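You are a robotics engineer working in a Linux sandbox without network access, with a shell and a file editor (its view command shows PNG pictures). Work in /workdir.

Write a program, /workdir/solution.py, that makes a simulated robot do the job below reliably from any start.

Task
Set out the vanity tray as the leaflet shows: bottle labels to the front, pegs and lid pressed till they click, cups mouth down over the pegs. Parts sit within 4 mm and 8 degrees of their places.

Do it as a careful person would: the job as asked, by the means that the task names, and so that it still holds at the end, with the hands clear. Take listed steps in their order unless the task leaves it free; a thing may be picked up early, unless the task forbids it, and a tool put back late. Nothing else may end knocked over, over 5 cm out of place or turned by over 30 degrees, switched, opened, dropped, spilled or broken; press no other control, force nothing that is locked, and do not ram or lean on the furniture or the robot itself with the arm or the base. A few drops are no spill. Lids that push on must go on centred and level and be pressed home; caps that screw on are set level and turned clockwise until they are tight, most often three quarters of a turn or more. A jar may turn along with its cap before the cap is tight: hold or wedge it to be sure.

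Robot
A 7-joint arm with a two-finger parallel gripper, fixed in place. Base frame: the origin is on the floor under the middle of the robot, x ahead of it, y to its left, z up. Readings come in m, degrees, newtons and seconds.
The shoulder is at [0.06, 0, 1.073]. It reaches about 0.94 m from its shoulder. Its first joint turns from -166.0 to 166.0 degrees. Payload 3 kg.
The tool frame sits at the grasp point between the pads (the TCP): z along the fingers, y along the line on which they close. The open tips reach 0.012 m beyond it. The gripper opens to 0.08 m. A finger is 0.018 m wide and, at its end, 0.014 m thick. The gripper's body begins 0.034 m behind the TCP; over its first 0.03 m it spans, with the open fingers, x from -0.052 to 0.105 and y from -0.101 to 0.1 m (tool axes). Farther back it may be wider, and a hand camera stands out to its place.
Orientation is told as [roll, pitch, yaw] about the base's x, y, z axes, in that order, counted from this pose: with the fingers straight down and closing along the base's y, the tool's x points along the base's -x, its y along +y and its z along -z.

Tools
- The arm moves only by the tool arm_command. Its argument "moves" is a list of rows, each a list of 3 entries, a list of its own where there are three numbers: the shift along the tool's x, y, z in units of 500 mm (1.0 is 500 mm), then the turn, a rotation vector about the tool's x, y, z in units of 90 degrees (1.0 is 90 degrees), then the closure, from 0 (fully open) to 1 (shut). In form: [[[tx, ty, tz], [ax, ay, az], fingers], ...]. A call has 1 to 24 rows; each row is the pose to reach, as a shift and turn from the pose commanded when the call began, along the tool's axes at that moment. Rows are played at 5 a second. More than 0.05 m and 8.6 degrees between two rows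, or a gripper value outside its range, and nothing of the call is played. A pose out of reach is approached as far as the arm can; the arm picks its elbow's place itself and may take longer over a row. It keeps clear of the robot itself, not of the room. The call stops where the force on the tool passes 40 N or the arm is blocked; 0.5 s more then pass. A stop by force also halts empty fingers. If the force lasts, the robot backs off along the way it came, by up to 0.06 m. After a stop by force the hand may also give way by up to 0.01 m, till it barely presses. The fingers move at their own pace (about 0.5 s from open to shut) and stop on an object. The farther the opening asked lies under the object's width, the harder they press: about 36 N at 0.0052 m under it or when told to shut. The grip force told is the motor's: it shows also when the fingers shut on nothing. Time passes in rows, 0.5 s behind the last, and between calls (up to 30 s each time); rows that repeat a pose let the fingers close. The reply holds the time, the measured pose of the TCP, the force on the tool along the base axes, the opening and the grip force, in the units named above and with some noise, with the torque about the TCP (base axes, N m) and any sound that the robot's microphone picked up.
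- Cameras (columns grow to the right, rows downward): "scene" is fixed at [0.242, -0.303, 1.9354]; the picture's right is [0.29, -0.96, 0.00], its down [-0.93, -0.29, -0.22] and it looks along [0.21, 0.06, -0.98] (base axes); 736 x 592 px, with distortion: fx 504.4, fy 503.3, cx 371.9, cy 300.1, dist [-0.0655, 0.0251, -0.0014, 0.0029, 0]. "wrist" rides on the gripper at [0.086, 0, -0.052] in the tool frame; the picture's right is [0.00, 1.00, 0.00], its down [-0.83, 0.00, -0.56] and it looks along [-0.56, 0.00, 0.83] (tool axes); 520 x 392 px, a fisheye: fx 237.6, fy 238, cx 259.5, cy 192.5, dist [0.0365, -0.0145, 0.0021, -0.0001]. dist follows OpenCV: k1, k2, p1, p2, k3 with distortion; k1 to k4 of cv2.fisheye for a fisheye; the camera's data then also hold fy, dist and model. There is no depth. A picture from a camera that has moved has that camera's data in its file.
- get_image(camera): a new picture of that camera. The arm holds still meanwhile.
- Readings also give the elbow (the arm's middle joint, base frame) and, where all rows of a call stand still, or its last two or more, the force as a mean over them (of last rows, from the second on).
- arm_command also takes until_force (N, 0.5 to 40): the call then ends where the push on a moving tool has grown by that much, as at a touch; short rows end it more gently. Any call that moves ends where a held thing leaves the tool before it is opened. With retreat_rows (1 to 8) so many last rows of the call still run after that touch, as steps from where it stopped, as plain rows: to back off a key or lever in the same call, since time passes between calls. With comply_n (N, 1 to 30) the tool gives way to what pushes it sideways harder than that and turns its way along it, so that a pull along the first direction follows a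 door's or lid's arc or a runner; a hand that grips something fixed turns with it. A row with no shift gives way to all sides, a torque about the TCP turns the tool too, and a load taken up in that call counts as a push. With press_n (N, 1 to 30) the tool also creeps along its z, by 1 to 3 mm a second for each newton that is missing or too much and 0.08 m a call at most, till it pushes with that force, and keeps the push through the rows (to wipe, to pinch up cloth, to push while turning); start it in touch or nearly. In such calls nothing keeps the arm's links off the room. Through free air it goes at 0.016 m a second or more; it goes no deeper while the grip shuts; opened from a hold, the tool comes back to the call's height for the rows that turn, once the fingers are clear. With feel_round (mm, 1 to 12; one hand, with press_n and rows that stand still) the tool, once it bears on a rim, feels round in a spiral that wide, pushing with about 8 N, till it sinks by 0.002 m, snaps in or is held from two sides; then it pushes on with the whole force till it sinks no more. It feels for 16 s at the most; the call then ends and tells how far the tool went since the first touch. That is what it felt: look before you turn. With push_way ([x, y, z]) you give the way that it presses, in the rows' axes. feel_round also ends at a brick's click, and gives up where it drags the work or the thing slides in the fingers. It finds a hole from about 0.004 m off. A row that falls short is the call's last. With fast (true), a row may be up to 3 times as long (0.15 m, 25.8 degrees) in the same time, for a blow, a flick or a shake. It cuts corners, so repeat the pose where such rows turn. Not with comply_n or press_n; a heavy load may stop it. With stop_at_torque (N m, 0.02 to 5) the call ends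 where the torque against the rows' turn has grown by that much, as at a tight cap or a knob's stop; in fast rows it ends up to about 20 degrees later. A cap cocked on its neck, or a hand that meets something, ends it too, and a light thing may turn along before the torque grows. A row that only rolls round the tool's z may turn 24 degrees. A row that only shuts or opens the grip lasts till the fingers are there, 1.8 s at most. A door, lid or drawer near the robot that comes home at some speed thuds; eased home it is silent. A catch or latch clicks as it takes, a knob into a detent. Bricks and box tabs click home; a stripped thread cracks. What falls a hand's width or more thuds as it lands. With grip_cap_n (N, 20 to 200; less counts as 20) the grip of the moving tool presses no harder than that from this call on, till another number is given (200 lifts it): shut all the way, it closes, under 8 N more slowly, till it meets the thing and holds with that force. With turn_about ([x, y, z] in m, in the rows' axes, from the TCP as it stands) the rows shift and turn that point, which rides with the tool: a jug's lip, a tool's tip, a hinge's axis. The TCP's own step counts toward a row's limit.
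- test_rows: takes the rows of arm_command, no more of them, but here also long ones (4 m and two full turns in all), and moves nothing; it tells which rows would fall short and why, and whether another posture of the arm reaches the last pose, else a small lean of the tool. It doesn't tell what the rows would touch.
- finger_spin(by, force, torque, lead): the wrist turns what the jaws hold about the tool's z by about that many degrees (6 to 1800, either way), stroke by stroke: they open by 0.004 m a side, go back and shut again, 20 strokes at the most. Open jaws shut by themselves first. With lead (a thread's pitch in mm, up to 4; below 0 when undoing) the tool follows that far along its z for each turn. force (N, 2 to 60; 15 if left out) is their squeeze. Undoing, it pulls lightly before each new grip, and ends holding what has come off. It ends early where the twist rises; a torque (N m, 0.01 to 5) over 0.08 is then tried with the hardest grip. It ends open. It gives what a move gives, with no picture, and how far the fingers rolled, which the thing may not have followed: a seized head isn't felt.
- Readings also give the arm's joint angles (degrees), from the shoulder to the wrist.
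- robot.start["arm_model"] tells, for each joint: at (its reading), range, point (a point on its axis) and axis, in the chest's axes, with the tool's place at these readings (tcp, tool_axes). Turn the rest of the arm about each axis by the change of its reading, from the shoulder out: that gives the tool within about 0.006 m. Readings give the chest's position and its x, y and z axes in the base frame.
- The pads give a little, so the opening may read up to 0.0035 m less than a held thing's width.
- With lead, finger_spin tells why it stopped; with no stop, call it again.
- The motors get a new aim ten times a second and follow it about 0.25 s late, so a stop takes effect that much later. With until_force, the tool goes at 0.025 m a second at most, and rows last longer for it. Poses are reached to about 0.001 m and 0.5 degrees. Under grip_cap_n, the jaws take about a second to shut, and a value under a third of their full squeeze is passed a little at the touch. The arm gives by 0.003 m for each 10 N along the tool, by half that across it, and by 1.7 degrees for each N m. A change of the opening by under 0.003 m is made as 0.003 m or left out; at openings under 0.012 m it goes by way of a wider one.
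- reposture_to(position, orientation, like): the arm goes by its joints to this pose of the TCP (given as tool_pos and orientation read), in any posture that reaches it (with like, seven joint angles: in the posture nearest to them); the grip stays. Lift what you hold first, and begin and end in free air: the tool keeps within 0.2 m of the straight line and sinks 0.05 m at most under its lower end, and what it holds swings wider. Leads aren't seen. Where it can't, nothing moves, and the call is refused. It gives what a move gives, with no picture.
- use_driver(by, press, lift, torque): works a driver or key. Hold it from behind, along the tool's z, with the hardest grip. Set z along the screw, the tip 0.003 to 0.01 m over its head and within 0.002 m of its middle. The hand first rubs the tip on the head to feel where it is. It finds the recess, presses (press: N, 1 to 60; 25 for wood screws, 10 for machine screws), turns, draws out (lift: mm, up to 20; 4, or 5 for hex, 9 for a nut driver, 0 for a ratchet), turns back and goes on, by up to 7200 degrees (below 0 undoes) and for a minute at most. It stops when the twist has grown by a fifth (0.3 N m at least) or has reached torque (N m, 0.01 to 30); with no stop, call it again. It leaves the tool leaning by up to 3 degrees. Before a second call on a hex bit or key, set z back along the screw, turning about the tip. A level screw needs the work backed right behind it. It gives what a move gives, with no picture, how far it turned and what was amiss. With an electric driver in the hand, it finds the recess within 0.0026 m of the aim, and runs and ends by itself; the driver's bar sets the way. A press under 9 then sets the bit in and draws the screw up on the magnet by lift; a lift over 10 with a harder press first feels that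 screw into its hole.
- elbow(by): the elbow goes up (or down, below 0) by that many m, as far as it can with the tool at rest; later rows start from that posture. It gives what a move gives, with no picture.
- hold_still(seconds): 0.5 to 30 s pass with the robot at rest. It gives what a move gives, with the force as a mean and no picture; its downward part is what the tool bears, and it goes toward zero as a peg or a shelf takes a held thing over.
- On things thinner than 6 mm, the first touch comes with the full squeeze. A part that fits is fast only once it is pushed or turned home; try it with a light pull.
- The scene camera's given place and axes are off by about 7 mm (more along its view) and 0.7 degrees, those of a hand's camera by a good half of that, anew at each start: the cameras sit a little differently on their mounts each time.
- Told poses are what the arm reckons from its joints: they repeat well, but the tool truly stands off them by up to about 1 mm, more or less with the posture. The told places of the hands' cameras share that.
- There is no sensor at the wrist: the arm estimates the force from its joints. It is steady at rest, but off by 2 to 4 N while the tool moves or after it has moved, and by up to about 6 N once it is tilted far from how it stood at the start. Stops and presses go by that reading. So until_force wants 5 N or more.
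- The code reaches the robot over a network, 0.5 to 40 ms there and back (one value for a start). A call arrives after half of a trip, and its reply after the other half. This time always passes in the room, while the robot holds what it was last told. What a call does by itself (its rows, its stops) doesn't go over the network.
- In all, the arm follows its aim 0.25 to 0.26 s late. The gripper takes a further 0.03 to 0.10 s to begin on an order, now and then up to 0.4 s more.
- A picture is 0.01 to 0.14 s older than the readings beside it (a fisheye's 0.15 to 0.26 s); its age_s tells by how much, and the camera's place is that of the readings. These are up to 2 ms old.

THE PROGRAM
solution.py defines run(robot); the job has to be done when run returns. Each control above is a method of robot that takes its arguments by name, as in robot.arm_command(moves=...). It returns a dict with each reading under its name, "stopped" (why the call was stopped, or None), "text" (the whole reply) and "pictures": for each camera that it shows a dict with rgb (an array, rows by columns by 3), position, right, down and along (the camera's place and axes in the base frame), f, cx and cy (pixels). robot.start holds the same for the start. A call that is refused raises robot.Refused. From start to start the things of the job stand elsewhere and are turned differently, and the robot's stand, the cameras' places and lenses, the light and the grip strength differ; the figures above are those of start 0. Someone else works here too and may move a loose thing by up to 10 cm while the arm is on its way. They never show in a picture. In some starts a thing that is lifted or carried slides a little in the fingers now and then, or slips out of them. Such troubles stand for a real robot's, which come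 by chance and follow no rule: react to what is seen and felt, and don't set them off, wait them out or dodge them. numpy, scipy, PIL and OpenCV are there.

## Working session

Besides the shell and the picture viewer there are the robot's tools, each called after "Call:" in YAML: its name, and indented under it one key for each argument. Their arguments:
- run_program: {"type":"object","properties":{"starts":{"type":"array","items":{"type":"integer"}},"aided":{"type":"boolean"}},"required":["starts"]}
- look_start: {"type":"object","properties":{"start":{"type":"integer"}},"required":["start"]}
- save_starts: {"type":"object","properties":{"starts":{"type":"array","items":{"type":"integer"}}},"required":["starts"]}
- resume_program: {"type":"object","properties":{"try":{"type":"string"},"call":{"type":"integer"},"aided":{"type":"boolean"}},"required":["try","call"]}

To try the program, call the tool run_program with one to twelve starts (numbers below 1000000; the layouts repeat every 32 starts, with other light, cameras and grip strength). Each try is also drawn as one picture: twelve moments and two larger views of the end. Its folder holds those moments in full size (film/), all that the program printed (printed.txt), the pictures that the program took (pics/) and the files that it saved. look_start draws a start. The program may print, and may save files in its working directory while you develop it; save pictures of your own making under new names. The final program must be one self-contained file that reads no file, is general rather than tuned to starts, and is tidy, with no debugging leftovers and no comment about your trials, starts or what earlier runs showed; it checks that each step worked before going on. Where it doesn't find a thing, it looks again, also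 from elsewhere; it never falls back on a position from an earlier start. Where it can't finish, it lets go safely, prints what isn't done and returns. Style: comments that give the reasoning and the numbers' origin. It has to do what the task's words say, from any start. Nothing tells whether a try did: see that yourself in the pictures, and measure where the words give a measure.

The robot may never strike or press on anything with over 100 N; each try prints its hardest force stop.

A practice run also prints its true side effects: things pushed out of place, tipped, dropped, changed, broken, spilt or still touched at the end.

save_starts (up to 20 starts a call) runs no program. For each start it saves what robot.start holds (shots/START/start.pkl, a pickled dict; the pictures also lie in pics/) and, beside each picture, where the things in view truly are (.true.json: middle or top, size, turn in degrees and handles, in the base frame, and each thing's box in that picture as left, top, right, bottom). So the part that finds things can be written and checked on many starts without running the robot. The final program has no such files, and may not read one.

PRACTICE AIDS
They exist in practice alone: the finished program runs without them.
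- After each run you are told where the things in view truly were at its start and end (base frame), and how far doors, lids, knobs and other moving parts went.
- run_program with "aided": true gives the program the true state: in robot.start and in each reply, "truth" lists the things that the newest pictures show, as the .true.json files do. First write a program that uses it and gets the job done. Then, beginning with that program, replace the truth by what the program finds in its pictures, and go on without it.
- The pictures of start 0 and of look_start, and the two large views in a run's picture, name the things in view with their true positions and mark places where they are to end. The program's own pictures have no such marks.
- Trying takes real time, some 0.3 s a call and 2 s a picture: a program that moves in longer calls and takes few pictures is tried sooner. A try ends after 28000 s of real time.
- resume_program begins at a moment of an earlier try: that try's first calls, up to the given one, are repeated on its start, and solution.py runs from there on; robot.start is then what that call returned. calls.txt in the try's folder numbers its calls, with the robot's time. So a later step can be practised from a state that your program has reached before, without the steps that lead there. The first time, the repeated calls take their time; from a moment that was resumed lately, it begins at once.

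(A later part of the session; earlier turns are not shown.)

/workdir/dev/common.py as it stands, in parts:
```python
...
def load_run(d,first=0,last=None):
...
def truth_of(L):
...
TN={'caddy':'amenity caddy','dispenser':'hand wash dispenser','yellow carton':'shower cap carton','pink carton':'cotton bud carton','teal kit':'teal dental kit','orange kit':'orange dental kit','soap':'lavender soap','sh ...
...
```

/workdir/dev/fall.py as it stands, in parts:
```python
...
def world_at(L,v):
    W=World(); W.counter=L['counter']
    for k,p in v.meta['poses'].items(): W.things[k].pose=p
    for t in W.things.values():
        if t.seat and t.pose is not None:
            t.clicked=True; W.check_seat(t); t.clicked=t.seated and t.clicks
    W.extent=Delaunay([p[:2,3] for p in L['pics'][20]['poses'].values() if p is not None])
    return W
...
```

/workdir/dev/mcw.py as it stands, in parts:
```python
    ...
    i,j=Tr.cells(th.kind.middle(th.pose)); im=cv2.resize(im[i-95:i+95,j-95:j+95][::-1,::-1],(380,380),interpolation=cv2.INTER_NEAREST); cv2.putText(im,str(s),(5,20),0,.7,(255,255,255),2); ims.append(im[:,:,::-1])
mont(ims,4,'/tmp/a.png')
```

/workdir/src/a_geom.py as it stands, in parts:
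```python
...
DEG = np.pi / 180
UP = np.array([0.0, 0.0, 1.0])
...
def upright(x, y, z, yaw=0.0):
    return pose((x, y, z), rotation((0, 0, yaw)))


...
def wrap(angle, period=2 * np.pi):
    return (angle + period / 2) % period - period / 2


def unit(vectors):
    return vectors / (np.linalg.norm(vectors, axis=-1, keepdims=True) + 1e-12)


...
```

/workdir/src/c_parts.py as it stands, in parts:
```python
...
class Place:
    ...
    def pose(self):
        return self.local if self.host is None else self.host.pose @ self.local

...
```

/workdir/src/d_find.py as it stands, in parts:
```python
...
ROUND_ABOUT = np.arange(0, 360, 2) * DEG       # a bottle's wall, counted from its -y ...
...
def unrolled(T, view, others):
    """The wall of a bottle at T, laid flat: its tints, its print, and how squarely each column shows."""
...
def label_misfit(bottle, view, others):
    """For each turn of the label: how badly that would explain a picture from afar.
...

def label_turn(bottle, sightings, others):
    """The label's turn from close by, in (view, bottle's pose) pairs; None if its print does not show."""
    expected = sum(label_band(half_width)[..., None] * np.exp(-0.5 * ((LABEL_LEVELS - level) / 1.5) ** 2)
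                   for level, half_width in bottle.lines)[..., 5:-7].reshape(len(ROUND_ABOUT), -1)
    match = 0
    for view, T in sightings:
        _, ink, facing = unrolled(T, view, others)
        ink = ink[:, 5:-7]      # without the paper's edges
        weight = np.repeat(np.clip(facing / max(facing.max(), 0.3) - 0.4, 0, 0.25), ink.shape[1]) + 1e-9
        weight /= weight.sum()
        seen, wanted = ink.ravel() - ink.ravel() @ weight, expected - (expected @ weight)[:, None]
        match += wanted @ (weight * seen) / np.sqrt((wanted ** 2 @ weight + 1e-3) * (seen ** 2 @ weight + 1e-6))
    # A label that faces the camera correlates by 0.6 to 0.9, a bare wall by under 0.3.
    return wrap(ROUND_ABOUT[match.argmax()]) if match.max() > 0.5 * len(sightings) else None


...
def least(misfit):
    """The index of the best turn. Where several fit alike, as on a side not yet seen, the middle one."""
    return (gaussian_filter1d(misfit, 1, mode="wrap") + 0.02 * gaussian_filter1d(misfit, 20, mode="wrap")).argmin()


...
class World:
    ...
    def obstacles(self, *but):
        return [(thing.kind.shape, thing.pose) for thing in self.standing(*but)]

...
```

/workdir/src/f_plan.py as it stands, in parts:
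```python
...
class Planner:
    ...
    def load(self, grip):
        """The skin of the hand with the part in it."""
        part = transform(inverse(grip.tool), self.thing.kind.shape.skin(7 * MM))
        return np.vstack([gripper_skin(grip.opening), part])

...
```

```bash
cd /workdir && cat src/c_parts.py
```

```text
# ----------------------------------------------------------------------------------------------
# The set. Sizes (mm) and colours were measured on the parts; fronts are towards their own -y.
# ----------------------------------------------------------------------------------------------

COUNTER = 0.74          # the counter's nominal height; the calibration measures it anew
TRAY_TOP, TRAY_FLOOR = 20, 10
CADDY_TOP, CELL_FLOOR = 62, 5
DISH_TOP, DISH_FLOOR = 22, 14
PEG_X = (93.8, 174.4)
BOTTLE_X = (-84.1, -39.1, 5.9, 50.9)
BACK_ROW, FRONT_ROW, SLOT = 40.1, -49.7, (144.1, -54.6)
# The caddy's cells: x, y, length, width.
CELLS = {"yellow carton": (-23.2, -13.4, 42.5, 19), "pink carton": (23.2, -13.4, 42.5, 19),
         "teal kit": (-31.3, 12.6, 28.4, 19.6), "comb": (0, 12.6, 28.4, 15.7),
         "orange kit": (31.3, 12.6, 28.4, 19.6)}


def tray_shape():
    shape = Shape().solid(rectangle(440, 180, 0), rectangle(440, 180, TRAY_TOP))
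    shape.outline(rectangle(438, 179, TRAY_TOP - 0.7), spare=12, spacing=12)
    rounds = [(30, -174, BACK_ROW), (25, 22.9, BACK_ROW)] + [(38.6, x, BACK_ROW) for x in PEG_X]
    levels = (TRAY_FLOOR, TRAY_TOP + 5)
    for radius, x, y in rounds + [(15, x, FRONT_ROW) for x in BOTTLE_X]:
        shape.ring(radius, TRAY_TOP, x, y, hollow=True)
        shape.solid(*(circle(radius, z, x, y, sides=12) for z in levels), cut=True)
    for length, width, x, y in [(102.2, 60.2, -74, BACK_ROW), (84.2, 58.2, -164, FRONT_ROW),
                                (62, 4.7, *SLOT)]:
        shape.outline(rectangle(length, width, TRAY_TOP, x, y), hollow=True, spacing=4)
        shape.solid(*(rectangle(length, width, z, x, y) for z in levels), cut=True)
    return shape


def caddy_shape():
    foot, top = rectangle(99.6, 57.6, 0), rectangle(99.6, 57.6, CADDY_TOP)
    shape = Shape().solid(foot, top).outline(foot, spare=5).outline(top, spare=5)
    for x, y, length, width in CELLS.values():
        shape.outline(rectangle(length, width, CADDY_TOP, x, y), hollow=True)
    return shape


def rack_shape():
    shape = Shape().box(309, 49, 35, spare=5)
    for x in (-45, 12):                             # two cells that stay empty
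        shape.outline(rectangle(41.5, 17.5, 35, x), hollow=True)
    return shape


def on_leaflet(*places):
    """Points of the sheet, which leans back by 30 degrees, from their x and their way up it."""
    return np.array([(x, up * np.cos(60 * DEG), 6.6 + up * np.sin(60 * DEG)) for x, up in places])


def leaflet_shape():
    face = on_leaflet((-210, 0), (210, 0), (210, 300), (-210, 300))
    return Shape().solid(face, rectangle(420, 170, 0, y=83)).outline(face, spacing=12)


def dispenser_shape():
    shape = Shape().lathe([(28.8, 0), (28.8, 115), (25, 127), (16, 138), (16, 152.5), (4, 152.5),
                           (4, 179), (11.7, 179), (11.7, 189.5)],
                          [(28.8, 1), (16, 152.5), (11.7, 179), (11.7, 189.5)])
    shape.solid(rectangle(7.6, 27, 184, y=-23.5), rectangle(1, 27, 187.5, y=-23.5))     # the spout
    for x in (-3.8, 3.8):
        shape.line((x, -11, 184), (x, -37, 184), spacing=1.5)
    return shape


def jar_shape():
    shape = Shape().lathe([(24, 0), (24, 55)], [(24, 0), (23.9, 55), (17.8, 45.2)])     # the last: its cotton pads
    return shape.solid(circle(21, 45, sides=20), circle(21, 60, sides=20), cut=True)


def sign_shape():
    shape = Shape().box(59.2, 3, 79.6, foot=0.4)    # its rounded edges make it look smaller than it is
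    for x in (-30, 30):     # seen edge on, as it is in the hand, only its ends tell where it is
        for z in (0, 80):
            shape.line((x, -1.5, z), (x, 1.5, z), spare=0.9, spacing=0.7)
    return shape


def dish_shape():
    shape = Shape().solid(rectangle(82, 56, 0), rectangle(82, 56, DISH_FLOOR))
    for length, width, x, y in [(9, 56, -36.5, 0), (9, 56, 36.5, 0), (82, 9, 0, -23.5), (82, 9, 0, 23.5)]:
        shape.solid(rectangle(length, width, DISH_FLOOR, x, y), rectangle(length, width, DISH_TOP, x, y))
    for length, width, z in [(82, 56, 0), (81.5, 55.5, 21.5), (65, 39, 21)]:
        shape.outline(rectangle(length, width, z), spare=6)
    return shape


@dataclass
class Hold:
    """A way to take a part from above. At yaw 0 the fingers close along its y, the camera at -x."""
    width: float            # of the part between the pads
    tips: float             # how low the finger tips go on it
    yaws: tuple = tuple(range(0, 360, 15))
    x: float = 0
    slack: float = 0        # how far the hand may also be off that place, along the pads
    spare: float = 6        # between each open pad and the part
    cost: float = 0
    final: bool = True      # fit for seating the part, not only for setting it aside
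    tilts: tuple = (0, 8, -8, 16, -16, 24, -24, 32, -32, 40, -40, 48, -48, 56, -56)


ACROSS, LENGTHWISE = (0, 180), (90, 270)
ON_SIDE, ON_A_FACE = ((90, 0),), ((90, 90), (90, 0))


@dataclass(eq=False)
class Kind:
    """What all parts of one sort share."""
    shape: Shape
    period: float           # the turn (degrees) after which its form is the same; 0 if it is round
    core: list              # inner points at which its colour shows from above
    holds: list = ()
    wobble: float = 0       # the planner's cost of standing it on the bare counter
    squeeze: float = 200    # the most that the fingers may press it with (N); 200 is no limit
    dent: float = 0         # if even 20 N would crush it: how far the fingers may press it in
    alike: tuple = (0,)     # the turns (degrees) after which it looks nearly the same from afar
    lies: tuple = ()        # how it can lie once it has fallen over: tipped and spun by so many degrees
    waists: tuple = ()      # the places (mm) along its axis where it can be gripped then ...
    flanks: tuple = ()      # ... and where its colour shows, if a label is at those

    @property
    def length(self):
        return self.shape.corners()[:, 2].max()

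    def middle(self, T):
        return transform(T, self.length / 2 * UP)

    def end_for_end(self, T):
        return T @ pose(self.length * UP, rotation((0, np.pi, 0)))

    def doubles(self, T):
        """T, and the poses that look nearly the same from afar."""
        spun = [T @ upright(0, 0, 0, turn * DEG) for turn in self.alike]
        return spun + [self.end_for_end(T)] * bool(lying(T) and self.shape.cones)

    def colour_points(self, T):
        """Where its colour shows when it is at T."""
        points = np.outer(self.flanks or self.waists, UP) if lying(T) and self.waists else self.core
        return transform(T, np.reshape(points, (-1, 3)) * MM)

    def resting(self, tip=0, spin=0, level=0):
        """Its pose over the origin: spun about its axis, tipped towards x, and borne at this level (mm)."""
        T = pose(axes=rotation((0, tip * DEG, 0)) @ rotation(spin * DEG * UP))
        corners = transform(T, self.shape.corners())
        low, high = corners.min(0), corners.max(0)
        return shifted(T, (-(low[0] + high[0]) / 2, 0, level * MM - low[2]))


def along_x(z, *places):
    return [(x, 0, z) for x in places]


def round_z(radius, z):
    return circle(radius, z, sides=4).tolist()


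def turned(profile, rings):
    return Shape().lathe(profile, rings)


TRAY = Kind(tray_shape(), 360, [])
LEAFLET = Kind(leaflet_shape(), 360,        # its colour is that of its darkest pictures
               on_leaflet((100, 36), (145, 36), (190, 36), (-15, 29), (55, 20), (-160, 136)))
RACK = Kind(rack_shape(), 360, along_x(34, -148, -74, -16, 148))
BLOCK = Kind(Shape().box(99.5, 39.5, 20), 180, along_x(20, -42, 0, 42))
PEG = Kind(turned([(4.8, 0), (4.8, 6), (7.8, 6), (7.8, 58.6), (5, 61.8)],
                  [(4.6, 0.1), (7.6, 6.2), (7.8, 58.6), (5, 61.8)]), 0,
           along_x(52, -3, 3) + along_x(36, -3, 3), [Hold(16, 42, slack=6)], wobble=4,
           lies=ON_SIDE, waists=(53, 46, 36, 26, 15))
CUP = Kind(turned([(36, 0), (36, 4), (34.3, 4), (26.3, 85.3)], [(26.3, 85.3), (33.6, 12.5)]), 0,
           round_z(14, 84), [Hold(59, 52, slack=5)], dent=4, lies=((96.8, 0),), waists=(62, 50))
JAR = Kind(jar_shape(), 0, round_z(22, 54),
           [Hold(48, 37, slack=6), Hold(48, 44, cost=0.5)], lies=ON_SIDE, waists=(46, 30))
LID = Kind(turned([(16.8, 0), (17, 9), (23.5, 9), (23.5, 12.6), (7.9, 12.6), (7.9, 26.2), (5.9, 28.2)],
                  [(16.8, 0.2), (23.5, 9.1), (23.4, 12.9), (7.9, 26.2), (5.9, 28.2)]), 0,
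           round_z(15, 11), [Hold(16, 14.8)], lies=((139, 0),), waists=(10.8,))
CADDY = Kind(caddy_shape(), 360, along_x(CADDY_TOP - 1, -47, -15, 15, 47),
             [Hold(58, 44, ACROSS, slack=20), Hold(58, 52, ACROSS, slack=20, cost=1),
              Hold(58, 44, ACROSS, slack=42, cost=2, final=False)],
             alike=(0, 180), lies=ON_A_FACE, waists=(44, 18))
CARTON = Kind(Shape().box(39.8, 16, 100, foot=1.5), 180, along_x(100, -12, 0, 12),
              [Hold(16, 80, ACROSS, slack=12), Hold(40, 80, LENGTHWISE, cost=1),
               Hold(16, 90, ACROSS, slack=18, cost=2, final=False),
               Hold(40, 90, LENGTHWISE, slack=6, cost=2, final=False)],
              squeeze=20, lies=ON_A_FACE, waists=(88, 70, 55, 40, 12))
KIT = Kind(Shape().box(26, 17, 190, foot=1.5), 180, along_x(190, -6, 6), [Hold(17, 168, ACROSS)], wobble=4, squeeze=20,
           lies=ON_A_FACE, waists=(176, 150, 105, 80, 50, 20))
COMB = Kind(Shape().box(26, 13, 150, foot=1.5), 180, along_x(120, -6, 6), [Hold(13, 131, ACROSS)], wobble=4, squeeze=20,
            lies=ON_A_FACE, waists=(137, 110, 75, 45, 15))
DISPENSER = Kind(dispenser_shape(), 360, round_z(8, 152) + round_z(5, 188),
                 [Hold(23.4, 174, LENGTHWISE), Hold(23.4, 174, (70, 110, 250, 290), cost=0.5)],
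                 alike=tuple(range(0, 360, 4)), lies=ON_SIDE, waists=(104, 85, 50), flanks=(5, 132, 146, 184))
DISH = Kind(dish_shape(), 180, along_x(22, -37, -15, 15, 37),
            [Hold(9, 17, LENGTHWISE, x, slack=7, tilts=(0, 8, -8, 16, -16)) for x in (-36.5, 36.5)]
            + [Hold(56, 8, ACROSS, slack=22)])
SOAP = Kind(Shape().box(52.3, 30.5, 19.5, foot=1.2, spare=5), 180, along_x(20, -16, 0, 16),
            [Hold(54, 9.5, LENGTHWISE, slack=7), Hold(34, 9.5, ACROSS, slack=15),
             Hold(34, 12.5, ACROSS, slack=15, cost=3)])
# A bottle is seated with the camera before its label, so that the label's way can be measured.
BOTTLE = Kind(turned([(14, 0), (14, 63), (10.4, 67), (10.4, 83.5)], [(13.9, 1.5), (10, 83.5)]), 0, round_z(3, 82),
              [Hold(20, 68, (90,), spare=4), Hold(20, 68, (75, 105), spare=4, cost=0.5),
               Hold(20, 68, (60, 120), spare=4, cost=2), Hold(20, 68, final=False)],
              lies=ON_SIDE, waists=(76, 54, 34, 14), flanks=(76, 70, 12))
SIGN = Kind(sign_shape(), 180, along_x(79.2, -18, 0, 18), [Hold(3, 62, ACROSS), Hold(3, 69, ACROSS, cost=3)], wobble=np.inf,
            lies=((90, 90),), waists=(72, 56, 20))


@dataclass(eq=False)
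class Thing:
    name: str
    kind: Kind
    colour: tuple = None    # as View.tint gives it
    home: tuple = None      # a part that comes in a holder: the holder's name, and x and z in it
    seat: tuple = None      # what it goes into: that thing's name, and x, y and z of its foot there
    depth: float = 10       # how far its foot goes under the rim of its seat
    turns: tuple = (0,)     # the ways (degrees) that it may face in its seat
    clicks: bool = False    # whether it has to be pressed home ...
    clicked: bool = False   # ... and whether that has been heard
    covers: str = None      # what must be in place under it
    lines: list = ()        # a bottle: the height (mm) and half width (degrees) of each line of print
    pose: np.ndarray = None
    host: "Thing" = None    # what it stands in now
    seated: bool = False
    failed: tuple = ()      # the grips that led to trouble
    label: np.ndarray = 0   # a bottle: the misfit of each turn of its label, from all pictures so far


@dataclass
class Place:
    """Where a part can stand: in the frame of the thing that holds it, or else on the counter."""
    local: np.ndarray
    host: Thing = None
    depth: float = 0        # how far (m) its foot goes under the host's rim

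    @property
    def pose(self):
        return self.local if self.host is None else self.host.pose @ self.local

    def snug(self, kind):
        """Whether a part of this kind has so little play here that it may land on the rim."""
        return self.host is not None and kind not in (CUP, SOAP)


WHITE, BLACK, YELLOW = (0, -0.02, 0), (0.02, -0.04, -1.4), (0.08, -0.56, -0.15)


def make_things():
    """The furniture, and then the parts in the leaflet's order."""
    any_way, either = tuple(range(0, 360, 15)), (0, 180)

    def on_tray(x, y, z=TRAY_FLOOR):
        return "tray", x, y, z

    def in_caddy(name, kind, colour, home=None):
        return Thing(name, kind, colour, home and ("rack", home, 5),
                     ("caddy", *CELLS[name][:2], CELL_FLOOR), CADDY_TOP - CELL_FLOOR, either)

    sides = list(zip(("left", "right"), (-25, 25), PEG_X))
    bottles = [("shampoo", (0.35, -0.33, -0.1), [(37.7, 52)]), ("conditioner", WHITE, [(37.5, 50)]),
               ("shower gel", (-0.36, -0.32, -0.4), [(40, 45), (34.5, 21)]),
               ("body lotion", (-0.21, 0.32, -0.2), [(39.7, 28), (34.5, 37)])]
    return {thing.name: thing for thing in [
        Thing("tray", TRAY), Thing("leaflet", LEAFLET, (0.03, -0.06, -0.9)),
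        Thing("rack", RACK, (0.2, -0.24, -0.3)), Thing("peg block", BLOCK, (0.19, -0.2, -0.42)),
        *[Thing(f"{side} peg", PEG, (0.2, -0.5, -0.45), ("peg block", home, 14),
                on_tray(x, BACK_ROW, 4), 6, any_way, clicks=True) for side, home, x in sides],
        *[Thing(f"{side} cup", CUP, WHITE, seat=on_tray(x, BACK_ROW), turns=any_way, covers=f"{side} peg")
          for side, _, x in sides],
        Thing("jar", JAR, (-0.1, -0.06, -0.6), seat=on_tray(22.9, BACK_ROW), turns=any_way),
        Thing("lid", LID, (0.2, -0.21, -0.36), None, ("jar", 0, 0, 47.5), 7.5, any_way, clicks=True),
        Thing("caddy", CADDY, BLACK, seat=on_tray(-74, BACK_ROW)),
        in_caddy("yellow carton", CARTON, YELLOW),
        in_caddy("pink carton", CARTON, (0.25, 0.05, -0.12)),
        # With both kits beside it, in the rack or in the caddy, the hand can't get down to the comb.
        in_caddy("orange kit", KIT, (0.37, -0.3, -0.12), home=51),
        in_caddy("comb", COMB, (-0.06, -0.03, -0.6), home=85),
        in_caddy("teal kit", KIT, (-0.5, 0.12, -0.3), home=125),
        Thing("dispenser", DISPENSER, BLACK, seat=on_tray(-174, BACK_ROW)),
        Thing("dish", DISH, WHITE, seat=on_tray(-164, FRONT_ROW), turns=either),
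        Thing("soap", SOAP, (0.12, 0.26, -0.2), None, ("dish", 0, 0, DISH_FLOOR), DISH_TOP - DISH_FLOOR, either),
        *[Thing(name, BOTTLE, colour, seat=on_tray(x, FRONT_ROW), lines=[(49.7, 37), *title, (27, 25)])
          for (name, colour, title), x in zip(bottles, BOTTLE_X)],
        Thing("sign", SIGN, (0.03, -0.09, -0.15), ("rack", -112, 5), on_tray(*SLOT))]}
```

```bash
cd /workdir && grep -n "conditioner" runs/034_start73/notes.txt | head -40; awk '/^conditioner/{f=1} f{print; c++} c>70{exit}' runs/034_start73/notes.txt; ls dev | tr '\n' ' '
```

```text
18:   search conditioner 0.00 1 0.62
179:conditioner seat cost 3.3 w 20 [ 45. -16.] call 407
182:conditioner seat cost 3.6 w 20 [ -1. -16.] call 411
185:conditioner seat cost 4.1 w 20 [105. -16.] call 415
188:conditioner seat cost 4.9 w 20 [-61.  -0.] call 419
191:conditioner seat cost 3.5 w 20 [  3. -16.] call 425
194:conditioner seat cost 3.5 w 20 [ 81. -16.] call 429
197:conditioner seat cost 3.5 w 20 [  3. -16.] call 433
200:conditioner seat cost 3.9 w 20 [167.  16.] call 437
203:conditioner seat cost 3.5 w 20 [  3. -16.] call 444
206:conditioner seat cost 3.3 w 20 [ 59. -16.] call 450
209:conditioner seat cost 4.1 w 20 [-105.   24.] call 454
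212:conditioner seat cost 3.6 w 20 [  1. -16.] call 458
215:conditioner seat cost 3.5 w 20 [ 79. -16.] call 464
218:conditioner seat cost 3.5 w 20 [  1. -16.] call 468
223:TROUBLE the conditioner slipped out of the fingers 477
224:   relocate conditioner there 0.09
225:   search conditioner 0.00 1 0.27
226:   search conditioner 0.03 1 0.47
227:   search conditioner 0.06 4 0.19
228:   search conditioner 0.09 16 0.48
230:   relocate conditioner 0.48 [-74.5  24.7  13.8] 82
231:   relocate conditioner there 0.13
232:   search conditioner 0.00 1 0.16
233:   search conditioner 0.03 1 0.55
234:   search conditioner 0.06 4 0.19
235:   search conditioner 0.09 16 0.45
237:   relocate conditioner 0.55 [-73.5  26.1  14. ] 90
238:   search conditioner 0.00 1 0.09
239:   search conditioner 0.03 1 0.57
240:   search conditioner 0.06 4 0.25
243:   TRUTH conditioner [0.348, 0.3, 0.754] tilt 90 yaw 135.0 [0.735, 0.773] err [-0.2  1.  -0.9] lean 90
244:conditioner ASIDE cost 9.9 w 28.00074517461757 [45. 20.] call 511
253:conditioner seat cost 2.5 w 20 [-30.  -0.] call 532
308:conditioner seat cost 2.5 w 20 [-92.  -0.] call 676
conditioner seat cost 3.3 w 20 [ 45. -16.] call 407
  latest 0.64
  hover 0.64 [0.  0.4 0. ] 0.0
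conditioner seat cost 3.6 w 20 [ -1. -16.] call 411
  latest 0.42
  hover 0.48 [-0.1  0.   0. ] 0.0
conditioner seat cost 4.1 w 20 [105. -16.] call 415
  latest 0.48
  hover 0.54 [-0.4  0.8  0.1] 0.0
conditioner seat cost 4.9 w 20 [-61.  -0.] call 419
  latest 0.84
  hover 0.81 [ 0.2 -1.5 -0.1] 0.0
conditioner seat cost 3.5 w 20 [  3. -16.] call 425
  latest 0.52
  hover 0.60 [0.6 0.6 0.1] 0.0
conditioner seat cost 3.5 w 20 [ 81. -16.] call 429
  latest 0.66
  hover 0.63 [-0.4  0.3 -0.1] 0.0
conditioner seat cost 3.5 w 20 [  3. -16.] call 433
  latest 0.51
  hover 0.52 [-0.  -0.2  0.1] 0.0
conditioner seat cost 3.9 w 20 [167.  16.] call 437
  latest 0.65
  hover 0.66 [-0.4  0.1  0.4] 0.0
conditioner seat cost 3.5 w 20 [  3. -16.] call 444
  latest 0.54
  hover 0.55 [ 0.  -0.2  0.1] 0.0
conditioner seat cost 3.3 w 20 [ 59. -16.] call 450
  latest 0.73
  hover 0.66 [0.4 0.  0.1] 0.0
conditioner seat cost 4.1 w 20 [-105.   24.] call 454
  latest 0.69
  hover 0.69 [-0.5 -1.  -0.1] 0.0
conditioner seat cost 3.6 w 20 [  1. -16.] call 458
  latest 0.51
  hover 0.50 [0.2 0.9 0.1] 0.0
conditioner seat cost 3.5 w 20 [ 79. -16.] call 464
  latest 0.64
  hover 0.65 [ 0.3  0.1 -0.1] 0.0
conditioner seat cost 3.5 w 20 [  1. -16.] call 468
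  latest 0.45
  hover 0.54 [-0.  -0.   0.1] 0.0
  closed w19.8 f43.5 s0.79 r0.82 [ 0.1 -0.7  0.1]
   STOPPED stopped in row 9: the held thing left the tool; the commanded pose is  call 477
TROUBLE the conditioner slipped out of the fingers 477
   relocate conditioner there 0.09
   search conditioner 0.00 1 0.27
   search conditioner 0.03 1 0.47
   search conditioner 0.06 4 0.19
   search conditioner 0.09 16 0.48
   search free 0.48
   relocate conditioner 0.48 [-74.5  24.7  13.8] 82
   relocate conditioner there 0.13
   search conditioner 0.00 1 0.16
   search conditioner 0.03 1 0.55
   search conditioner 0.06 4 0.19
   search conditioner 0.09 16 0.45
   search free 0.48
   relocate conditioner 0.55 [-73.5  26.1  14. ] 90
   search conditioner 0.00 1 0.09
   search conditioner 0.03 1 0.57
   search conditioner 0.06 4 0.25
   afar 0.57
   ends [np.float32(189.22256), np.float32(131.67538)]
   TRUTH conditioner [0.348, 0.3, 0.754] tilt 90 yaw 135.0 [0.735, 0.773] err [-0.2  1.  -0.9] lean 90
conditioner ASIDE cost 9.9 w 28.00074517461757 [45. 20.] call 511
  latest 0.37
  hover 0.53 [0.7 0.6 0. ] 0.8
  alike 122 122 93 0
  closed w26.8 f43.8 s0.55 r0.52 [ 0.2 -0.1 -1.2]
  gauge 0.62 [ 0.8  0.3 -1.3] slid 0.66 [ 0.8  0.3 -1.2] 526
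bot.py brief.py build.sh calls.py cam.py carry.py common.py drop.py dropall.sh dropnotes.sh ed.py explore_lib.py fall.py hook.py lint.py m.py m2.py mc.py mcw.py mont.py moves.py only.py prdbg.py probe.sh rect.py rel.py resume.py show.py signs.py slides.py state.py stats.py story.py strip.py t1.py t10.py t11.py t12.py t13.py t14.py t15.py t16.py t17.py t18.py t19.py t2.py t20.py t21.py t22.py t3.py t30.py t31.py t32.py t33.py t34.py t35.py t36.py t37.py t38.py t39.py t4.py t40.py t41.py t42.py t43.py t44.py t45.py t46.py t47.py t48.py t49.py t5.py t50.py t51.py t52.py t53.py t54.py t55.py t56.py t57.py t58.py t59.py t6.py t60.py t61.py t62.py t63.py t64.py t65.py t66.py t67.py t68.py t7.py t8.py t9.py 
```

```bash
cd /workdir && cat dev/common.py; cat dev/t68.py; cat dev/build.sh; cat src/b_view.py
```

```text
import sys,glob,pickle,json,os,time
sys.path.insert(0,'/workdir/dev')
for f in sorted(glob.glob('/workdir/src/[a-y]_*.py')):
    exec(compile(open(f).read(),f,'exec'),globals())
from mont import *
_n=lambda:0
_nudged=nudged
def nudged(T,step,frame=None): return _nudged(T,np.asarray(step))
np.set_printoptions(precision=4,suppress=True,linewidth=170)
def overlay(view,items,s=4,box=None,gain=1.3,size=None,others=()):
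    pts=[view.visible_edges(sh,T,others)[1] for sh,T in items]
    allp=np.vstack(pts)
    if box is None:
        if len(allp)==0: return np.zeros((10,10,3),np.uint8)
        lo,hi=allp.min(0)-8,allp.max(0)+8; c=(lo+hi)/2; w,h=hi-lo
        if size: s=size/max(w,h); w=h=max(w,h)
    else: c=np.array(box[:2]); w,h=box[2:]
    im=crop(np.clip(view.rgb*gain,0,255).astype(np.uint8),c[0],c[1],w,h,s)
    cols=[(255,0,0),(0,255,0),(0,80,255),(255,0,255),(255,255,0),(0,255,255)]
    for k,p in enumerate(pts):
        for u in (p-(c-[w/2,h/2]))*s: cv2.circle(im,(int(u[0]*16),int(u[1]*16)),16 if s>1.6 else 8,cols[k%6],-1,cv2.LINE_AA,4)
    return im
def ortho(view,T,xr,yr,z,s):
    X,Y=np.meshgrid(np.arange(xr[0],xr[1],1/s),np.arange(yr[1],yr[0],-1/s))
    px,ok=view.project(transform(T,np.stack([X,Y,0*X+z],-1)*MM))
    return view.sample(px,view.rgb,cv2.INTER_CUBIC)*ok[...,None]
def fit_shape(builder,par,T,views,reaches=(5,4,3,2,2),fixed=(),psig=(4,4,0,0,0,5),others=()):
    keys=[k for k in par if k not in fixed]; par=dict(par)
    sig=np.concatenate([np.array(psig)*np.array([MM]*3+[DEG]*3),np.full(len(keys),3.0)])+1e-9
    for reach in reaches:
        sh=builder(**par); M=[]
        for v in views:
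            eye=transform(inverse(T),v.eye); P,tn,ho=sh.edges(eye); k=~sh.hides(eye,P,-0.4*MM); k[k]=v.clear(transform(T,P[k]),others)
            _,px,nr,ho=v.visible_edges(sh,T,others); o,s=v.steps(px,nr,ho,reach); M.append((v,eye,k,nr,(px*nr).sum(1)+o,s))
        def res(z):
            d=z*sig; s2=builder(**{**par,**{k:par[k]+d[6+i] for i,k in enumerate(keys)}}); T2=nudged(T,d[:6],pose(T[:3,3]))
            return np.concatenate([(v.project(transform(T2,s2.edges(eye)[0][k]))[0]*nr).sum(1)-f for v,eye,k,nr,f,s in M])
        z=np.zeros(len(sig)); r=res(z); J=[]
        for e in np.eye(len(z)):
            try: J.append((res(2e-3*e)-r)/2e-3)
            except Exception: J.append((res(-2e-3*e)-r)/-2e-3)
        J=np.stack(J,1); w0=np.concatenate([m[5] for m in M])
        for k in np.geomspace(reach*.6,0.5,6):
            w=w0/(1+((r+J@z)/k)**2)**2; H=J.T@(J*w[:,None])+np.eye(len(z)); z=-np.linalg.solve(H,J.T@(w*r))
        d=z*sig; T=nudged(T,d[:6],pose(T[:3,3]))
        for i,k in enumerate(keys): par[k]+=d[6+i]
    sd=np.sqrt(np.diag(np.linalg.inv(H)))*sig
    print('  pos',T[:3,3],round(yaw_of(T)/DEG,1),' '.join(f'{k}={par[k]:.1f}({sd[6+i]:.1f})' for i,k in enumerate(keys)),'support %.2f'%((w0*(abs(r+J@z)<.8)).mean()))
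    return par,T
def load_run(d,first=0,last=None):
    L=pickle.load(open(d+'/log.pkl','rb')); views=[]
    fs=sorted(glob.glob(d+'/pics/*_wrist.png'),key=lambda f:int(os.path.basename(f).split('_')[0]))
    metas=[m for m in L['pics'] if m['camera']=='wrist']; fs=fs[len(fs)-len(metas):]
    for f,m in list(zip(fs,metas))[first:last]:
        p=json.load(open(f[:-4]+'.json')); p['rgb']=cv2.imread(f)[:,:,::-1].copy()
        if 'tool' in m: v=View(p,m['tool'],L['mount'],m['width'])
        else:
            told=pose(p['position'],Rotation.from_matrix(np.transpose([p['right'],p['down'],p['along']])).as_matrix())
            v=View(p,told@inverse(L['mount']),L['mount']@L['mount_error'],m['width'])
        v.meta=m; v.file=f; views.append(v)
    return L,views
def truth_of(L):
    out=[]
    for tr in [L['start'].get('truth')]+[m['truth'] for m in L['pics']]:
        if not tr: continue
        if isinstance(tr,dict):
            lists=[tr['things']] if 'things' in tr else [x['things'] if isinstance(x,dict) else x for x in tr.values()]
        else: lists=[tr]
        for l in lists:
            for t in l:
                if 'centre' in t and not any(o['name']==t['name'] and np.linalg.norm(np.subtract(o['centre'],t['centre']))<0.005 for o in out): out.append(t)
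    return out
SURVEYS={int(d.split('start')[1]):d for d in sorted(glob.glob('/workdir/runs/00[78]_start*'))}
TN={'caddy':'amenity caddy','dispenser':'hand wash dispenser','yellow carton':'shower cap carton','pink carton':'cotton bud carton','teal kit':'teal dental kit','orange kit':'orange dental kit','soap':'lavender soap','shampoo':'shampoo miniature','shower gel':'shower gel miniature','body lotion':'body lotion miniature','left cup':'rinse cup','right cup':'rinse cup','dish':'china soap dish','conditioner':'conditioner miniature','jar':'cotton pad jar','comb':'comb carton','sign':'welcome sign','left peg':'cup peg','right peg':'cup peg','lid':'wooden jar lid'}
def truth_err(th,tr):
    c=transform(th.pose,(th.kind.shape.corners().min(0)+th.kind.shape.corners().max(0))/2)
    ts=[t for t in tr if t['name']==TN.get(th.name)]
    if not ts: return None
    t=min(ts,key=lambda t:np.linalg.norm(c-t['centre']))
    per=360 if th.kind is BOTTLE else th.kind.period
    return (c-t['centre'])*1000, (wrap(yaw_of(th.pose)/DEG-t['yaw'],per) if per else 0)
def judge(view,sh,T,size=380,others=(),gain=1.3):
    P,px,nr,ho=view.visible_edges(sh,T,others); o,s=view.steps(px,nr,ho,2)
    if not len(px): return np.zeros((size,size,3),np.uint8)
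    lo,hi=px.min(0)-8,px.max(0)+8; c=(lo+hi)/2; w=max(hi-lo); k=size/w
    g=view.rgb*gain if gain else 255*(view.rgb/255)**0.55
    im=crop(np.clip(g,0,255).astype(np.uint8),c[0],c[1],w,w,k)
    im=cv2.resize(im,(size,size))
    for u,oo,ss in zip((px-(c-w/2))*k,o,s): cv2.circle(im,(int(u[0]*16),int(u[1]*16)),20,(0,255,0) if ss>0.5 and abs(oo)<0.8 else (255,255,0) if ss>0.5 else (255,0,0),-1,cv2.LINE_AA,4)
    return im
def fit_groups(builder,par,groups,reaches=(4,3,2,2),fixed=()):
    """groups: [ [(view, T_world)], psig, others(list per view) ]; each group's poses move together in the part's own frame"""
    keys=[k for k in par if k not in fixed]; par=dict(par); G=len(groups)
    sig=np.concatenate([np.array(g[1])*np.array([MM]*3+[DEG]*3) for g in groups]+[np.full(len(keys),2.0)])+1e-9
    D=[np.eye(4) for g in groups]
    for reach in reaches:
        sh=builder(**par); M=[]
        for gi,g in enumerate(groups):
            for v,T0,others in g[0]:
                T=T0@D[gi]; eye=transform(inverse(T),v.eye); P,tn,ho=sh.edges(eye); k=~sh.hides(eye,P,-0.4*MM); k[k]=v.clear(transform(T,P[k]),others)
                _,px,nr,ho=v.visible_edges(sh,T,others); o,s=v.steps(px,nr,ho,reach); M.append((gi,T,v,eye,k,nr,(px*nr).sum(1)+o,s))
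        def res(z):
            d=z*sig; s2=builder(**{**par,**{k:par[k]+d[6*G+i] for i,k in enumerate(keys)}})
            return np.concatenate([(v.project(transform(T@pose(d[6*gi:6*gi+3],rotation(d[6*gi+3:6*gi+6])),s2.edges(eye)[0][k]))[0]*nr).sum(1)-f for gi,T,v,eye,k,nr,f,s in M])
        z=np.zeros(len(sig)); r=res(z); J=[]
        for e in np.eye(len(z)):
            try: J.append((res(2e-3*e)-r)/2e-3)
            except Exception: J.append((res(-2e-3*e)-r)/-2e-3)
        J=np.stack(J,1); w0=np.concatenate([m[-1] for m in M])
        for k in np.geomspace(reach*.6,0.5,6):
            w=w0/(1+((r+J@z)/k)**2)**2; H=J.T@(J*w[:,None])+np.eye(len(z)); z=-np.linalg.solve(H,J.T@(w*r))
        d=z*sig
        for gi in range(G): D[gi]=D[gi]@pose(d[6*gi:6*gi+3],rotation(d[6*gi+3:6*gi+6]))
        for i,k in enumerate(keys): par[k]+=d[6*G+i]
    sd=np.sqrt(np.diag(np.linalg.inv(H)))*sig
    print('  ',' '.join(f'{k}={par[k]:.1f}({sd[6*G+i]:.1f})' for i,k in enumerate(keys)),'support %.2f'%((w0*(abs(r+J@z)<.8)).mean()), [ (x[:3,3]*1000).round(1).tolist() for x in D])
    return par,D
def groups_of(V,n,W):
    """hover view; closed+gauge views (same pose in the hand); later views of it seated"""
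    idx=[i for i,v in enumerate(V) if v.meta['holding']==n]
    oth=lambda v:[(W[k].kind.shape,p) for k,p in v.meta['poses'].items() if k!=n and p is not None]
    hv=V[idx[0]-1]; held=V[idx[0]+1].meta['held']; yaw=3 if W[n].kind.period else 0
    G=[([(hv,V[idx[0]].meta['poses'][n],oth(hv))],(2,2,.2,0,0,yaw)),([(V[i],V[i].tool@held,oth(V[i])) for i in idx[:2]],(2,2,.3,.2,.2,yaw))]
    T=V[min(idx[-1]+2,len(V)-1)].meta['poses'][n]
    later=[v for v in V[idx[-1]+1:] if np.linalg.norm(v.eye-T[:3,3])<0.24 and len(v.visible_edges(W[n].kind.shape,T,oth(v))[0])>30]
    later=later[:1]+later[1::max(1,len(later)//6)]
    return G+[([(v,T,oth(v)) for v in later],(2,2,.5,0.2,0.2,yaw))]
# sign: hover and after views, offline
import sys; args=sys.argv[1:]
exec(open('/workdir/dev/fall.py').read())
note=lambda *a:None
for d in args:
    L=pickle.load(open(d+'/log.pkl','rb')); P=L['pics']
    idx=[i for i,m in enumerate(P) if m['holding']=='sign']
    if not idx: continue
    firsts=[i for i in idx if i-1 not in idx]; lasts=[i for i in idx if i+1 not in idx]
    out=[]
    for i in firsts[:1]:
        _,V=load_run(d,i-2,i+1); W=world_at(L,V[2]); th=W.things['sign']; th.host=W.things['rack']; th.seated=False
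        th.pose=W.home(th).pose
        T,r=W.remeasure(th,V[:2]); rel=inverse(W.home(th).pose)@T
        out.append('hover %.2f tip %.1f foot %s'%(r,Rotation.from_matrix(rel[:3,:3]).as_rotvec()[0]/DEG,(1000*rel[:3,3]).round(1)))
    for i in lasts:
        _,V=load_run(d,i+1,i+2); W=world_at(L,V[0]); th=W.things['sign']; th.host=W.tray; place=W.seats(th)[0]
        t0=time.time(); T,r=W.remeasure(th,V,1.5*MM); A,s=W.best(th,caught(SIGN,place),V,1.5*MM); rel=inverse(place.pose)@T
        th.pose=T; W.check_seat(th)
        out.append('after %.2f rival %.2f tip %.1f foot %s %s %.1fs'%(r,s,Rotation.from_matrix(rel[:3,:3]).as_rotvec()[0]/DEG,(1000*rel[:3,3]).round(1),th.seated,time.time()-t0))
    print(d[5:],' | '.join(out))
#!/bin/bash
cd /workdir; cat src/[a-z]_*.py > solution.py
if [ "$1" != final ]; then cat dev/hook.py >> solution.py; else python3 dev/strip.py; fi
python3 -c "import ast;ast.parse(open('solution.py').read())"


# ----------------------------------------------------------------------------------------------
# Pictures, and fitting shapes to their edges
# ----------------------------------------------------------------------------------------------

class View:
    """One picture of the hand's camera, with the poses that the tool and the camera had."""

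    def __init__(self, picture, tool, mount, opening):
        self.rgb = picture["rgb"].astype(np.float32)
        self.smooth = cv2.GaussianBlur(self.rgb, (0, 0), 0.6)
        self.tool, self.camera = tool, tool @ mount
        self.own = [(PALM, tool), (finger_shape(opening), tool)]    # what of the hand is in the way
        self.focal = np.array([picture["f"], picture.get("fy", picture["f"])])
        self.centre = np.array([picture["cx"], picture["cy"]])
        self.lens = picture["dist"]
        # The brightest fifth of any picture of the work is the white counter.
        some = self.smooth[::4, ::4].reshape(-1, 3)
        self.white = np.median(some[some.sum(1) >= np.percentile(some.sum(1), 80)], 0)

    @property
    def eye(self):
        return self.camera[:3, 3]

    def pixels(self, local):
        """Pixels of points given in the camera's frame, and whether they are in the picture."""
        x, y, z = local[..., 0], local[..., 1], local[..., 2]
        off_axis = np.sqrt(x * x + y * y) + 1e-9
        angle = np.arctan2(off_axis, z)
        k, a2 = self.lens, angle * angle
        scale = angle * (1 + a2 * (k[0] + a2 * (k[1] + a2 * (k[2] + a2 * k[3])))) / off_axis
        u, v = x * scale * self.focal[0] + self.centre[0], y * scale * self.focal[1] + self.centre[1]
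        rows, columns = self.rgb.shape[:2]
        # The fisheye's picture is a disc that goes black a little beyond 59 degrees.
        inside = (u > 3) & (v > 3) & (u < columns - 4) & (v < rows - 4) & (angle < 59 * DEG)
        return np.stack([u, v], -1), inside

    def project(self, points):
        return self.pixels(transform(inverse(self.camera), points))

    def sample(self, pixels, image=None, method=cv2.INTER_LINEAR):
        image = self.smooth if image is None else image
        if pixels.size == 0:
            return np.zeros(pixels.shape[:-1] + image.shape[2:], np.float32)
        grid = pixels.reshape(len(pixels), -1, 2).astype(np.float32)
        values = cv2.remap(image, grid, None, method, borderMode=cv2.BORDER_REPLICATE)
        return values.reshape(pixels.shape[:-1] + image.shape[2:])

    def tint(self, rgb):
        """Redness, blueness and log(brightness), all against the counter: free of cast and light."""
        level = (np.maximum(rgb, 0) + 6) / (self.white + 6)     # 6 damps the grain in the dark
        top = level.max(-1, keepdims=True)
        return np.concatenate([(level[..., ::2] - level[..., 1:2]) / top, np.log(top)], -1)

    def tints_at(self, points):
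        return self.tint(self.sample(self.project(points)[0]))

    def clear(self, points, others=()):
        """Which points are in the picture with neither the robot nor the other things before them."""
        seen = self.project(points)[1]
        for shape, T, grow in [(s, T, 2 * MM) for s, T in self.own] + [(s, T, MM) for s, T in others]:
            back, index = inverse(T), np.flatnonzero(seen)
            seen[index] = ~shape.hides(transform(back, self.eye), transform(back, points[index]), grow)
        return seen

    def visible_edges(self, shape, T, others=()):
        """The shape's edge samples that show: own points, pixels, normals in the picture, hollow."""
        eye = transform(inverse(T), self.eye)
        points, tangents, hollow = shape.edges(eye)
        keep = ~shape.hides(eye, points, -0.4 * MM)
        keep[keep] = self.clear(transform(T, points[keep]), others)
        points, tangents, hollow = points[keep], tangents[keep], hollow[keep]
        pixels = self.project(transform(T, points))[0]
        along = unit(self.project(transform(T, points + 0.5 * MM * tangents))[0] - pixels)
        # Rims run anticlockwise seen from above, so this normal points out of the hollow.
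        return points, pixels, along[:, ::-1] * [-1, 1], hollow

    def steps(self, pixels, normals, hollow, reach):
        """Seeks a step in colour within reach of each pixel, along its normal: (offset, strength).

        Strength runs from 0 (no more than grain) to 1 (a clear edge)."""
        across = np.arange(-reach - 1, reach + 1.01, 0.5)
        along = normals[:, ::-1] * [1, -1]
        grid = (pixels[:, None, None] + across[:, None, None] * normals[:, None, None]
                + np.array([-1.5, 0, 1.5])[:, None] * along[:, None, None])
        profile = self.sample(grid, method=cv2.INTER_CUBIC).mean(2)
        slope = profile[:, 2:] - profile[:, :-2]
        size = np.where(hollow[:, None], slope.mean(2), np.sqrt((slope ** 2).mean(2)))
        before, middle, after = size[:, :-2], size[:, 1:-1], size[:, 2:]
        places = across[2:-2]
        merit = np.sqrt(np.maximum(middle, 0)) * np.exp(-0.5 * (places / reach) ** 2)
        merit *= (middle >= before) & (middle > after)
        best = (np.arange(len(pixels)), merit.argmax(1))
        bend = np.minimum(before[best] - 2 * middle[best] + after[best], -1e-6)
        offset = places[best[1]] + np.clip(0.25 * (before[best] - after[best]) / bend, -0.25, 0.25)
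        # The grain makes slopes of up to about 1.5 grey levels a pixel.
        strength = np.clip((middle[best] - 1.5) / 4, 0, 1) * (merit[best] > 0)
        return offset, strength

    def confirms(self, shape, T, others=()):
        """How many of the shape's edge samples lie on edges in the picture."""
        _, pixels, normals, hollow = self.visible_edges(shape, T, others)
        offset, strength = self.steps(pixels, normals, hollow, 2)
        return strength[np.abs(offset) < 1].sum()


@dataclass
class Fit:
    step: np.ndarray      # the numbers that were sought
    support: float        # the share of the visible edges that the pictures confirm
    count: int            # the number of visible edge samples


def fit_edges(shape, placing, sigma, reaches, others=()):
    """Finds the numbers that lay the shape's edges on those in the pictures.

    placing(numbers) gives a (view, camera pose, shape pose) for each picture; sigma tells how far
    each number may be from zero; reaches are the search widths in pixels, one for each round."""
    sigma = np.array(sigma, float)
    free = np.flatnonzero(sigma > 0)
    step = np.zeros(len(sigma))
    for reach in reaches:
        matches, strengths = [], []
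        for view, camera, T in placing(step):
            # Seen from a camera that has moved, the shape is as if it had moved the other way.
            points, pixels, normals, hollow = view.visible_edges(
                shape, view.camera @ inverse(camera) @ T, others)
            offset, strength = view.steps(pixels, normals, hollow, reach)
            matches.append((points, normals, (pixels * normals).sum(1) + offset))
            strengths.append(strength)
        strength = np.concatenate(strengths)

        def misses(numbers):
            return np.concatenate([
                (view.pixels(transform(inverse(camera) @ T, points))[0] * normals).sum(1) - found
                for (view, camera, T), (points, normals, found) in zip(placing(numbers), matches)])

        miss = misses(step)
        probes = np.diag(0.01 * sigma)[free]
        jacobian = np.stack([(misses(step + probe) - miss) / 0.01 for probe in probes], 1)
        change = np.zeros(len(free))
        for width in np.geomspace(0.6 * reach, max(0.2 * reach, 0.45), 6):
            weight = strength / (1 + ((miss + jacobian @ change) / width) ** 2) ** 2
            # Neighbouring samples err alike, so each counts as if it were 1 pixel uncertain.
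            normal = jacobian.T @ (jacobian * weight[:, None]) + np.eye(len(free))
            change = -np.linalg.solve(normal, jacobian.T @ (weight * miss) + step[free] / sigma[free])
        step[free] += change * sigma[free]
    agree = strength * (np.abs(miss + jacobian @ change) < 0.8)
    return Fit(step, agree.sum() / max(len(agree), 1), len(agree))


def fit_pose(shape, T, views, sigma, reaches, others=()):
    """Refines the pose of a shape at rest; sigma is for shifts and turns in the base's axes."""
    def placing(step):
        moved = nudged(T, step)
        return [(view, view.camera, moved) for view in views]

    fit = fit_edges(shape, placing, sigma, reaches, others)
    return nudged(T, fit.step), fit
```

```bash
cd /workdir && cat dev/fall.py; cat > dev/t70.py <<'E'
# conditioner label: per-view evidence against truth
import sys; args=sys.argv[1:]
exec(open('/workdir/dev/fall.py').read())
note=lambda *a:None
d=args[0]; a,b=int(args[1]),int(args[2])
L=pickle.load(open(d+'/log.pkl','rb')); P=L['pics']
idx=[i for i,m in enumerate(P) if a<=m['call']<=b]
_,V=load_run(d,idx[0],idx[-1]+1)
tr=[t for t in truth_of(L) if t['name']==TN['conditioner']][0]; print(tr)
ims=[]
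for v in V:
    W=world_at(L,v); th=W.things['conditioner']
    if th.pose is None: continue
    th.pose=upright(*th.pose[:3,3],tr['yaw']*DEG)
    oth=W.obstacles(th)
    m=label_misfit(th,v,oth); tints,ink,facing=unrolled(th.pose,v,oth)
    dv=v.eye-th.pose[:3,3]-0.04*UP
    az=wrap(np.arctan2(dv[1],dv[0])-(tr['yaw']-90)*DEG)/DEG
    lt=label_turn(th,[(v,th.pose)],oth)
    print(v.meta['call'],'dist %.2f elev %.0f az %.0f'%(np.linalg.norm(dv),np.degrees(np.arcsin(unit(dv)[2])),az),'maxfacing %.2f'%facing.max(),'best',round(wrap(ROUND_ABOUT[least(m)])/DEG),'range %.2f'%np.ptp(m),'at truth %.2f'%(m[0]-m.min()),'label_turn',lt and round(lt/DEG))
    im=np.roll(np.clip(ink*facing[:,None].clip(0,0.3)/0.3*2500,0,255),90,0).T[::-1].astype(np.uint8)
    im=cv2.cvtColor(cv2.resize(im,None,fx=2,fy=1.5),cv2.COLOR_GRAY2BGR); cv2.putText(im,'%d az%d'%(v.meta['call'],az),(2,12),0,0.4,(0,255,0)); ims.append(im)
while len(ims)%4: ims.append(0*ims[0])
cv2.imwrite('/tmp/a.png',np.vstack([np.hstack(ims[i:i+4]) for i in range(0,len(ims),4)]))
E
python3 dev/t70.py runs/034_start73 405 472
```

```text
exec(open('/workdir/dev/common.py').read())
def views_after(d,call,n):
    L=pickle.load(open(d+'/log.pkl','rb')); i=[k for k,m in enumerate(L['pics']) if m['call']>call][0]
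    L,V=load_run(d,i,i+n); return L,V
def world_at(L,v):
    W=World(); W.counter=L['counter']
    for k,p in v.meta['poses'].items(): W.things[k].pose=p
    for t in W.things.values():
        if t.seat and t.pose is not None:
            t.clicked=True; W.check_seat(t); t.clicked=t.seated and t.clicks
    W.extent=Delaunay([p[:2,3] for p in L['pics'][20]['poses'].values() if p is not None])
    return W
def around(v,p,w=150,s=2.5):
    c=v.project(np.array(p)[None])[0][0]; return crop((v.rgb*1.2).clip(0,255).astype(np.uint8),c[0],c[1],w,w,s)
{'name': 'conditioner miniature', 'centre': [0.348, 0.246, 0.781], 'size': [0.028, 0.028, 0.083], 'yaw': -87.0, 'tilt': 0, 'foot_top_z': [0.74, 0.823]}
407 dist 0.16 elev 68 az -165 maxfacing 0.27 best 38 range 0.34 at truth 0.00 label_turn None
409 dist 0.29 elev 76 az 46 maxfacing 0.19 best 0 range 0.00 at truth 0.00 label_turn None
411 dist 0.17 elev 66 az 47 maxfacing 0.33 best -130 range 2.58 at truth 0.61 label_turn -4
413 dist 0.29 elev 76 az 0 maxfacing 0.19 best 0 range 0.00 at truth 0.00 label_turn None
415 dist 0.17 elev 66 az 0 maxfacing 0.33 best 178 range 2.22 at truth 2.22 label_turn None
417 dist 0.29 elev 76 az 105 maxfacing 0.19 best 0 range 0.00 at truth 0.00 label_turn None
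419 dist 0.17 elev 66 az 106 maxfacing 0.33 best -74 range 2.83 at truth 0.00 label_turn None
423 dist 0.28 elev 71 az -61 maxfacing 0.28 best 120 range 0.67 at truth 0.04 label_turn None
425 dist 0.16 elev 56 az -61 maxfacing 0.49 best 4 range 7.49 at truth 0.14 label_turn 6
427 dist 0.29 elev 76 az 4 maxfacing 0.19 best 0 range 0.00 at truth 0.00 label_turn None
429 dist 0.17 elev 66 az 5 maxfacing 0.33 best -174 range 2.18 at truth 2.10 label_turn None
431 dist 0.29 elev 76 az 83 maxfacing 0.19 best 0 range 0.00 at truth 0.00 label_turn None
433 dist 0.17 elev 66 az 83 maxfacing 0.33 best -96 range 2.83 at truth 0.00 label_turn None
435 dist 0.29 elev 76 az 4 maxfacing 0.20 best 0 range 0.00 at truth 0.00 label_turn None
437 dist 0.17 elev 66 az 5 maxfacing 0.33 best -174 range 1.97 at truth 1.92 label_turn 0.0
442 dist 0.26 elev 66 az 166 maxfacing 0.35 best -14 range 1.60 at truth 0.00 label_turn None
444 dist 0.15 elev 47 az 167 maxfacing 0.63 best -14 range 15.12 at truth 0.00 label_turn None
448 dist 0.29 elev 76 az 4 maxfacing 0.19 best 0 range 0.00 at truth 0.00 label_turn None
450 dist 0.17 elev 66 az 4 maxfacing 0.33 best -176 range 2.28 at truth 2.23 label_turn -4
452 dist 0.29 elev 76 az 61 maxfacing 0.19 best 0 range 0.00 at truth 0.00 label_turn None
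454 dist 0.17 elev 67 az 61 maxfacing 0.33 best -116 range 2.68 at truth 0.24 label_turn -4
458 dist 0.14 elev 42 az -105 maxfacing 0.69 best 74 range 20.19 at truth 0.08 label_turn None
462 dist 0.29 elev 76 az 3 maxfacing 0.19 best 0 range 0.00 at truth 0.00 label_turn None
464 dist 0.17 elev 66 az 2 maxfacing 0.33 best -176 range 2.09 at truth 2.06 label_turn None
466 dist 0.29 elev 76 az 80 maxfacing 0.19 best 0 range 0.00 at truth 0.00 label_turn None
468 dist 0.17 elev 66 az 80 maxfacing 0.33 best -100 range 2.98 at truth 0.04 label_turn None
470 dist 0.29 elev 76 az 2 maxfacing 0.19 best 0 range 0.00 at truth 0.00 label_turn None
472 dist 0.17 elev 67 az 2 maxfacing 0.33 best -178 range 2.07 at truth 2.06 label_turn 0.0
```

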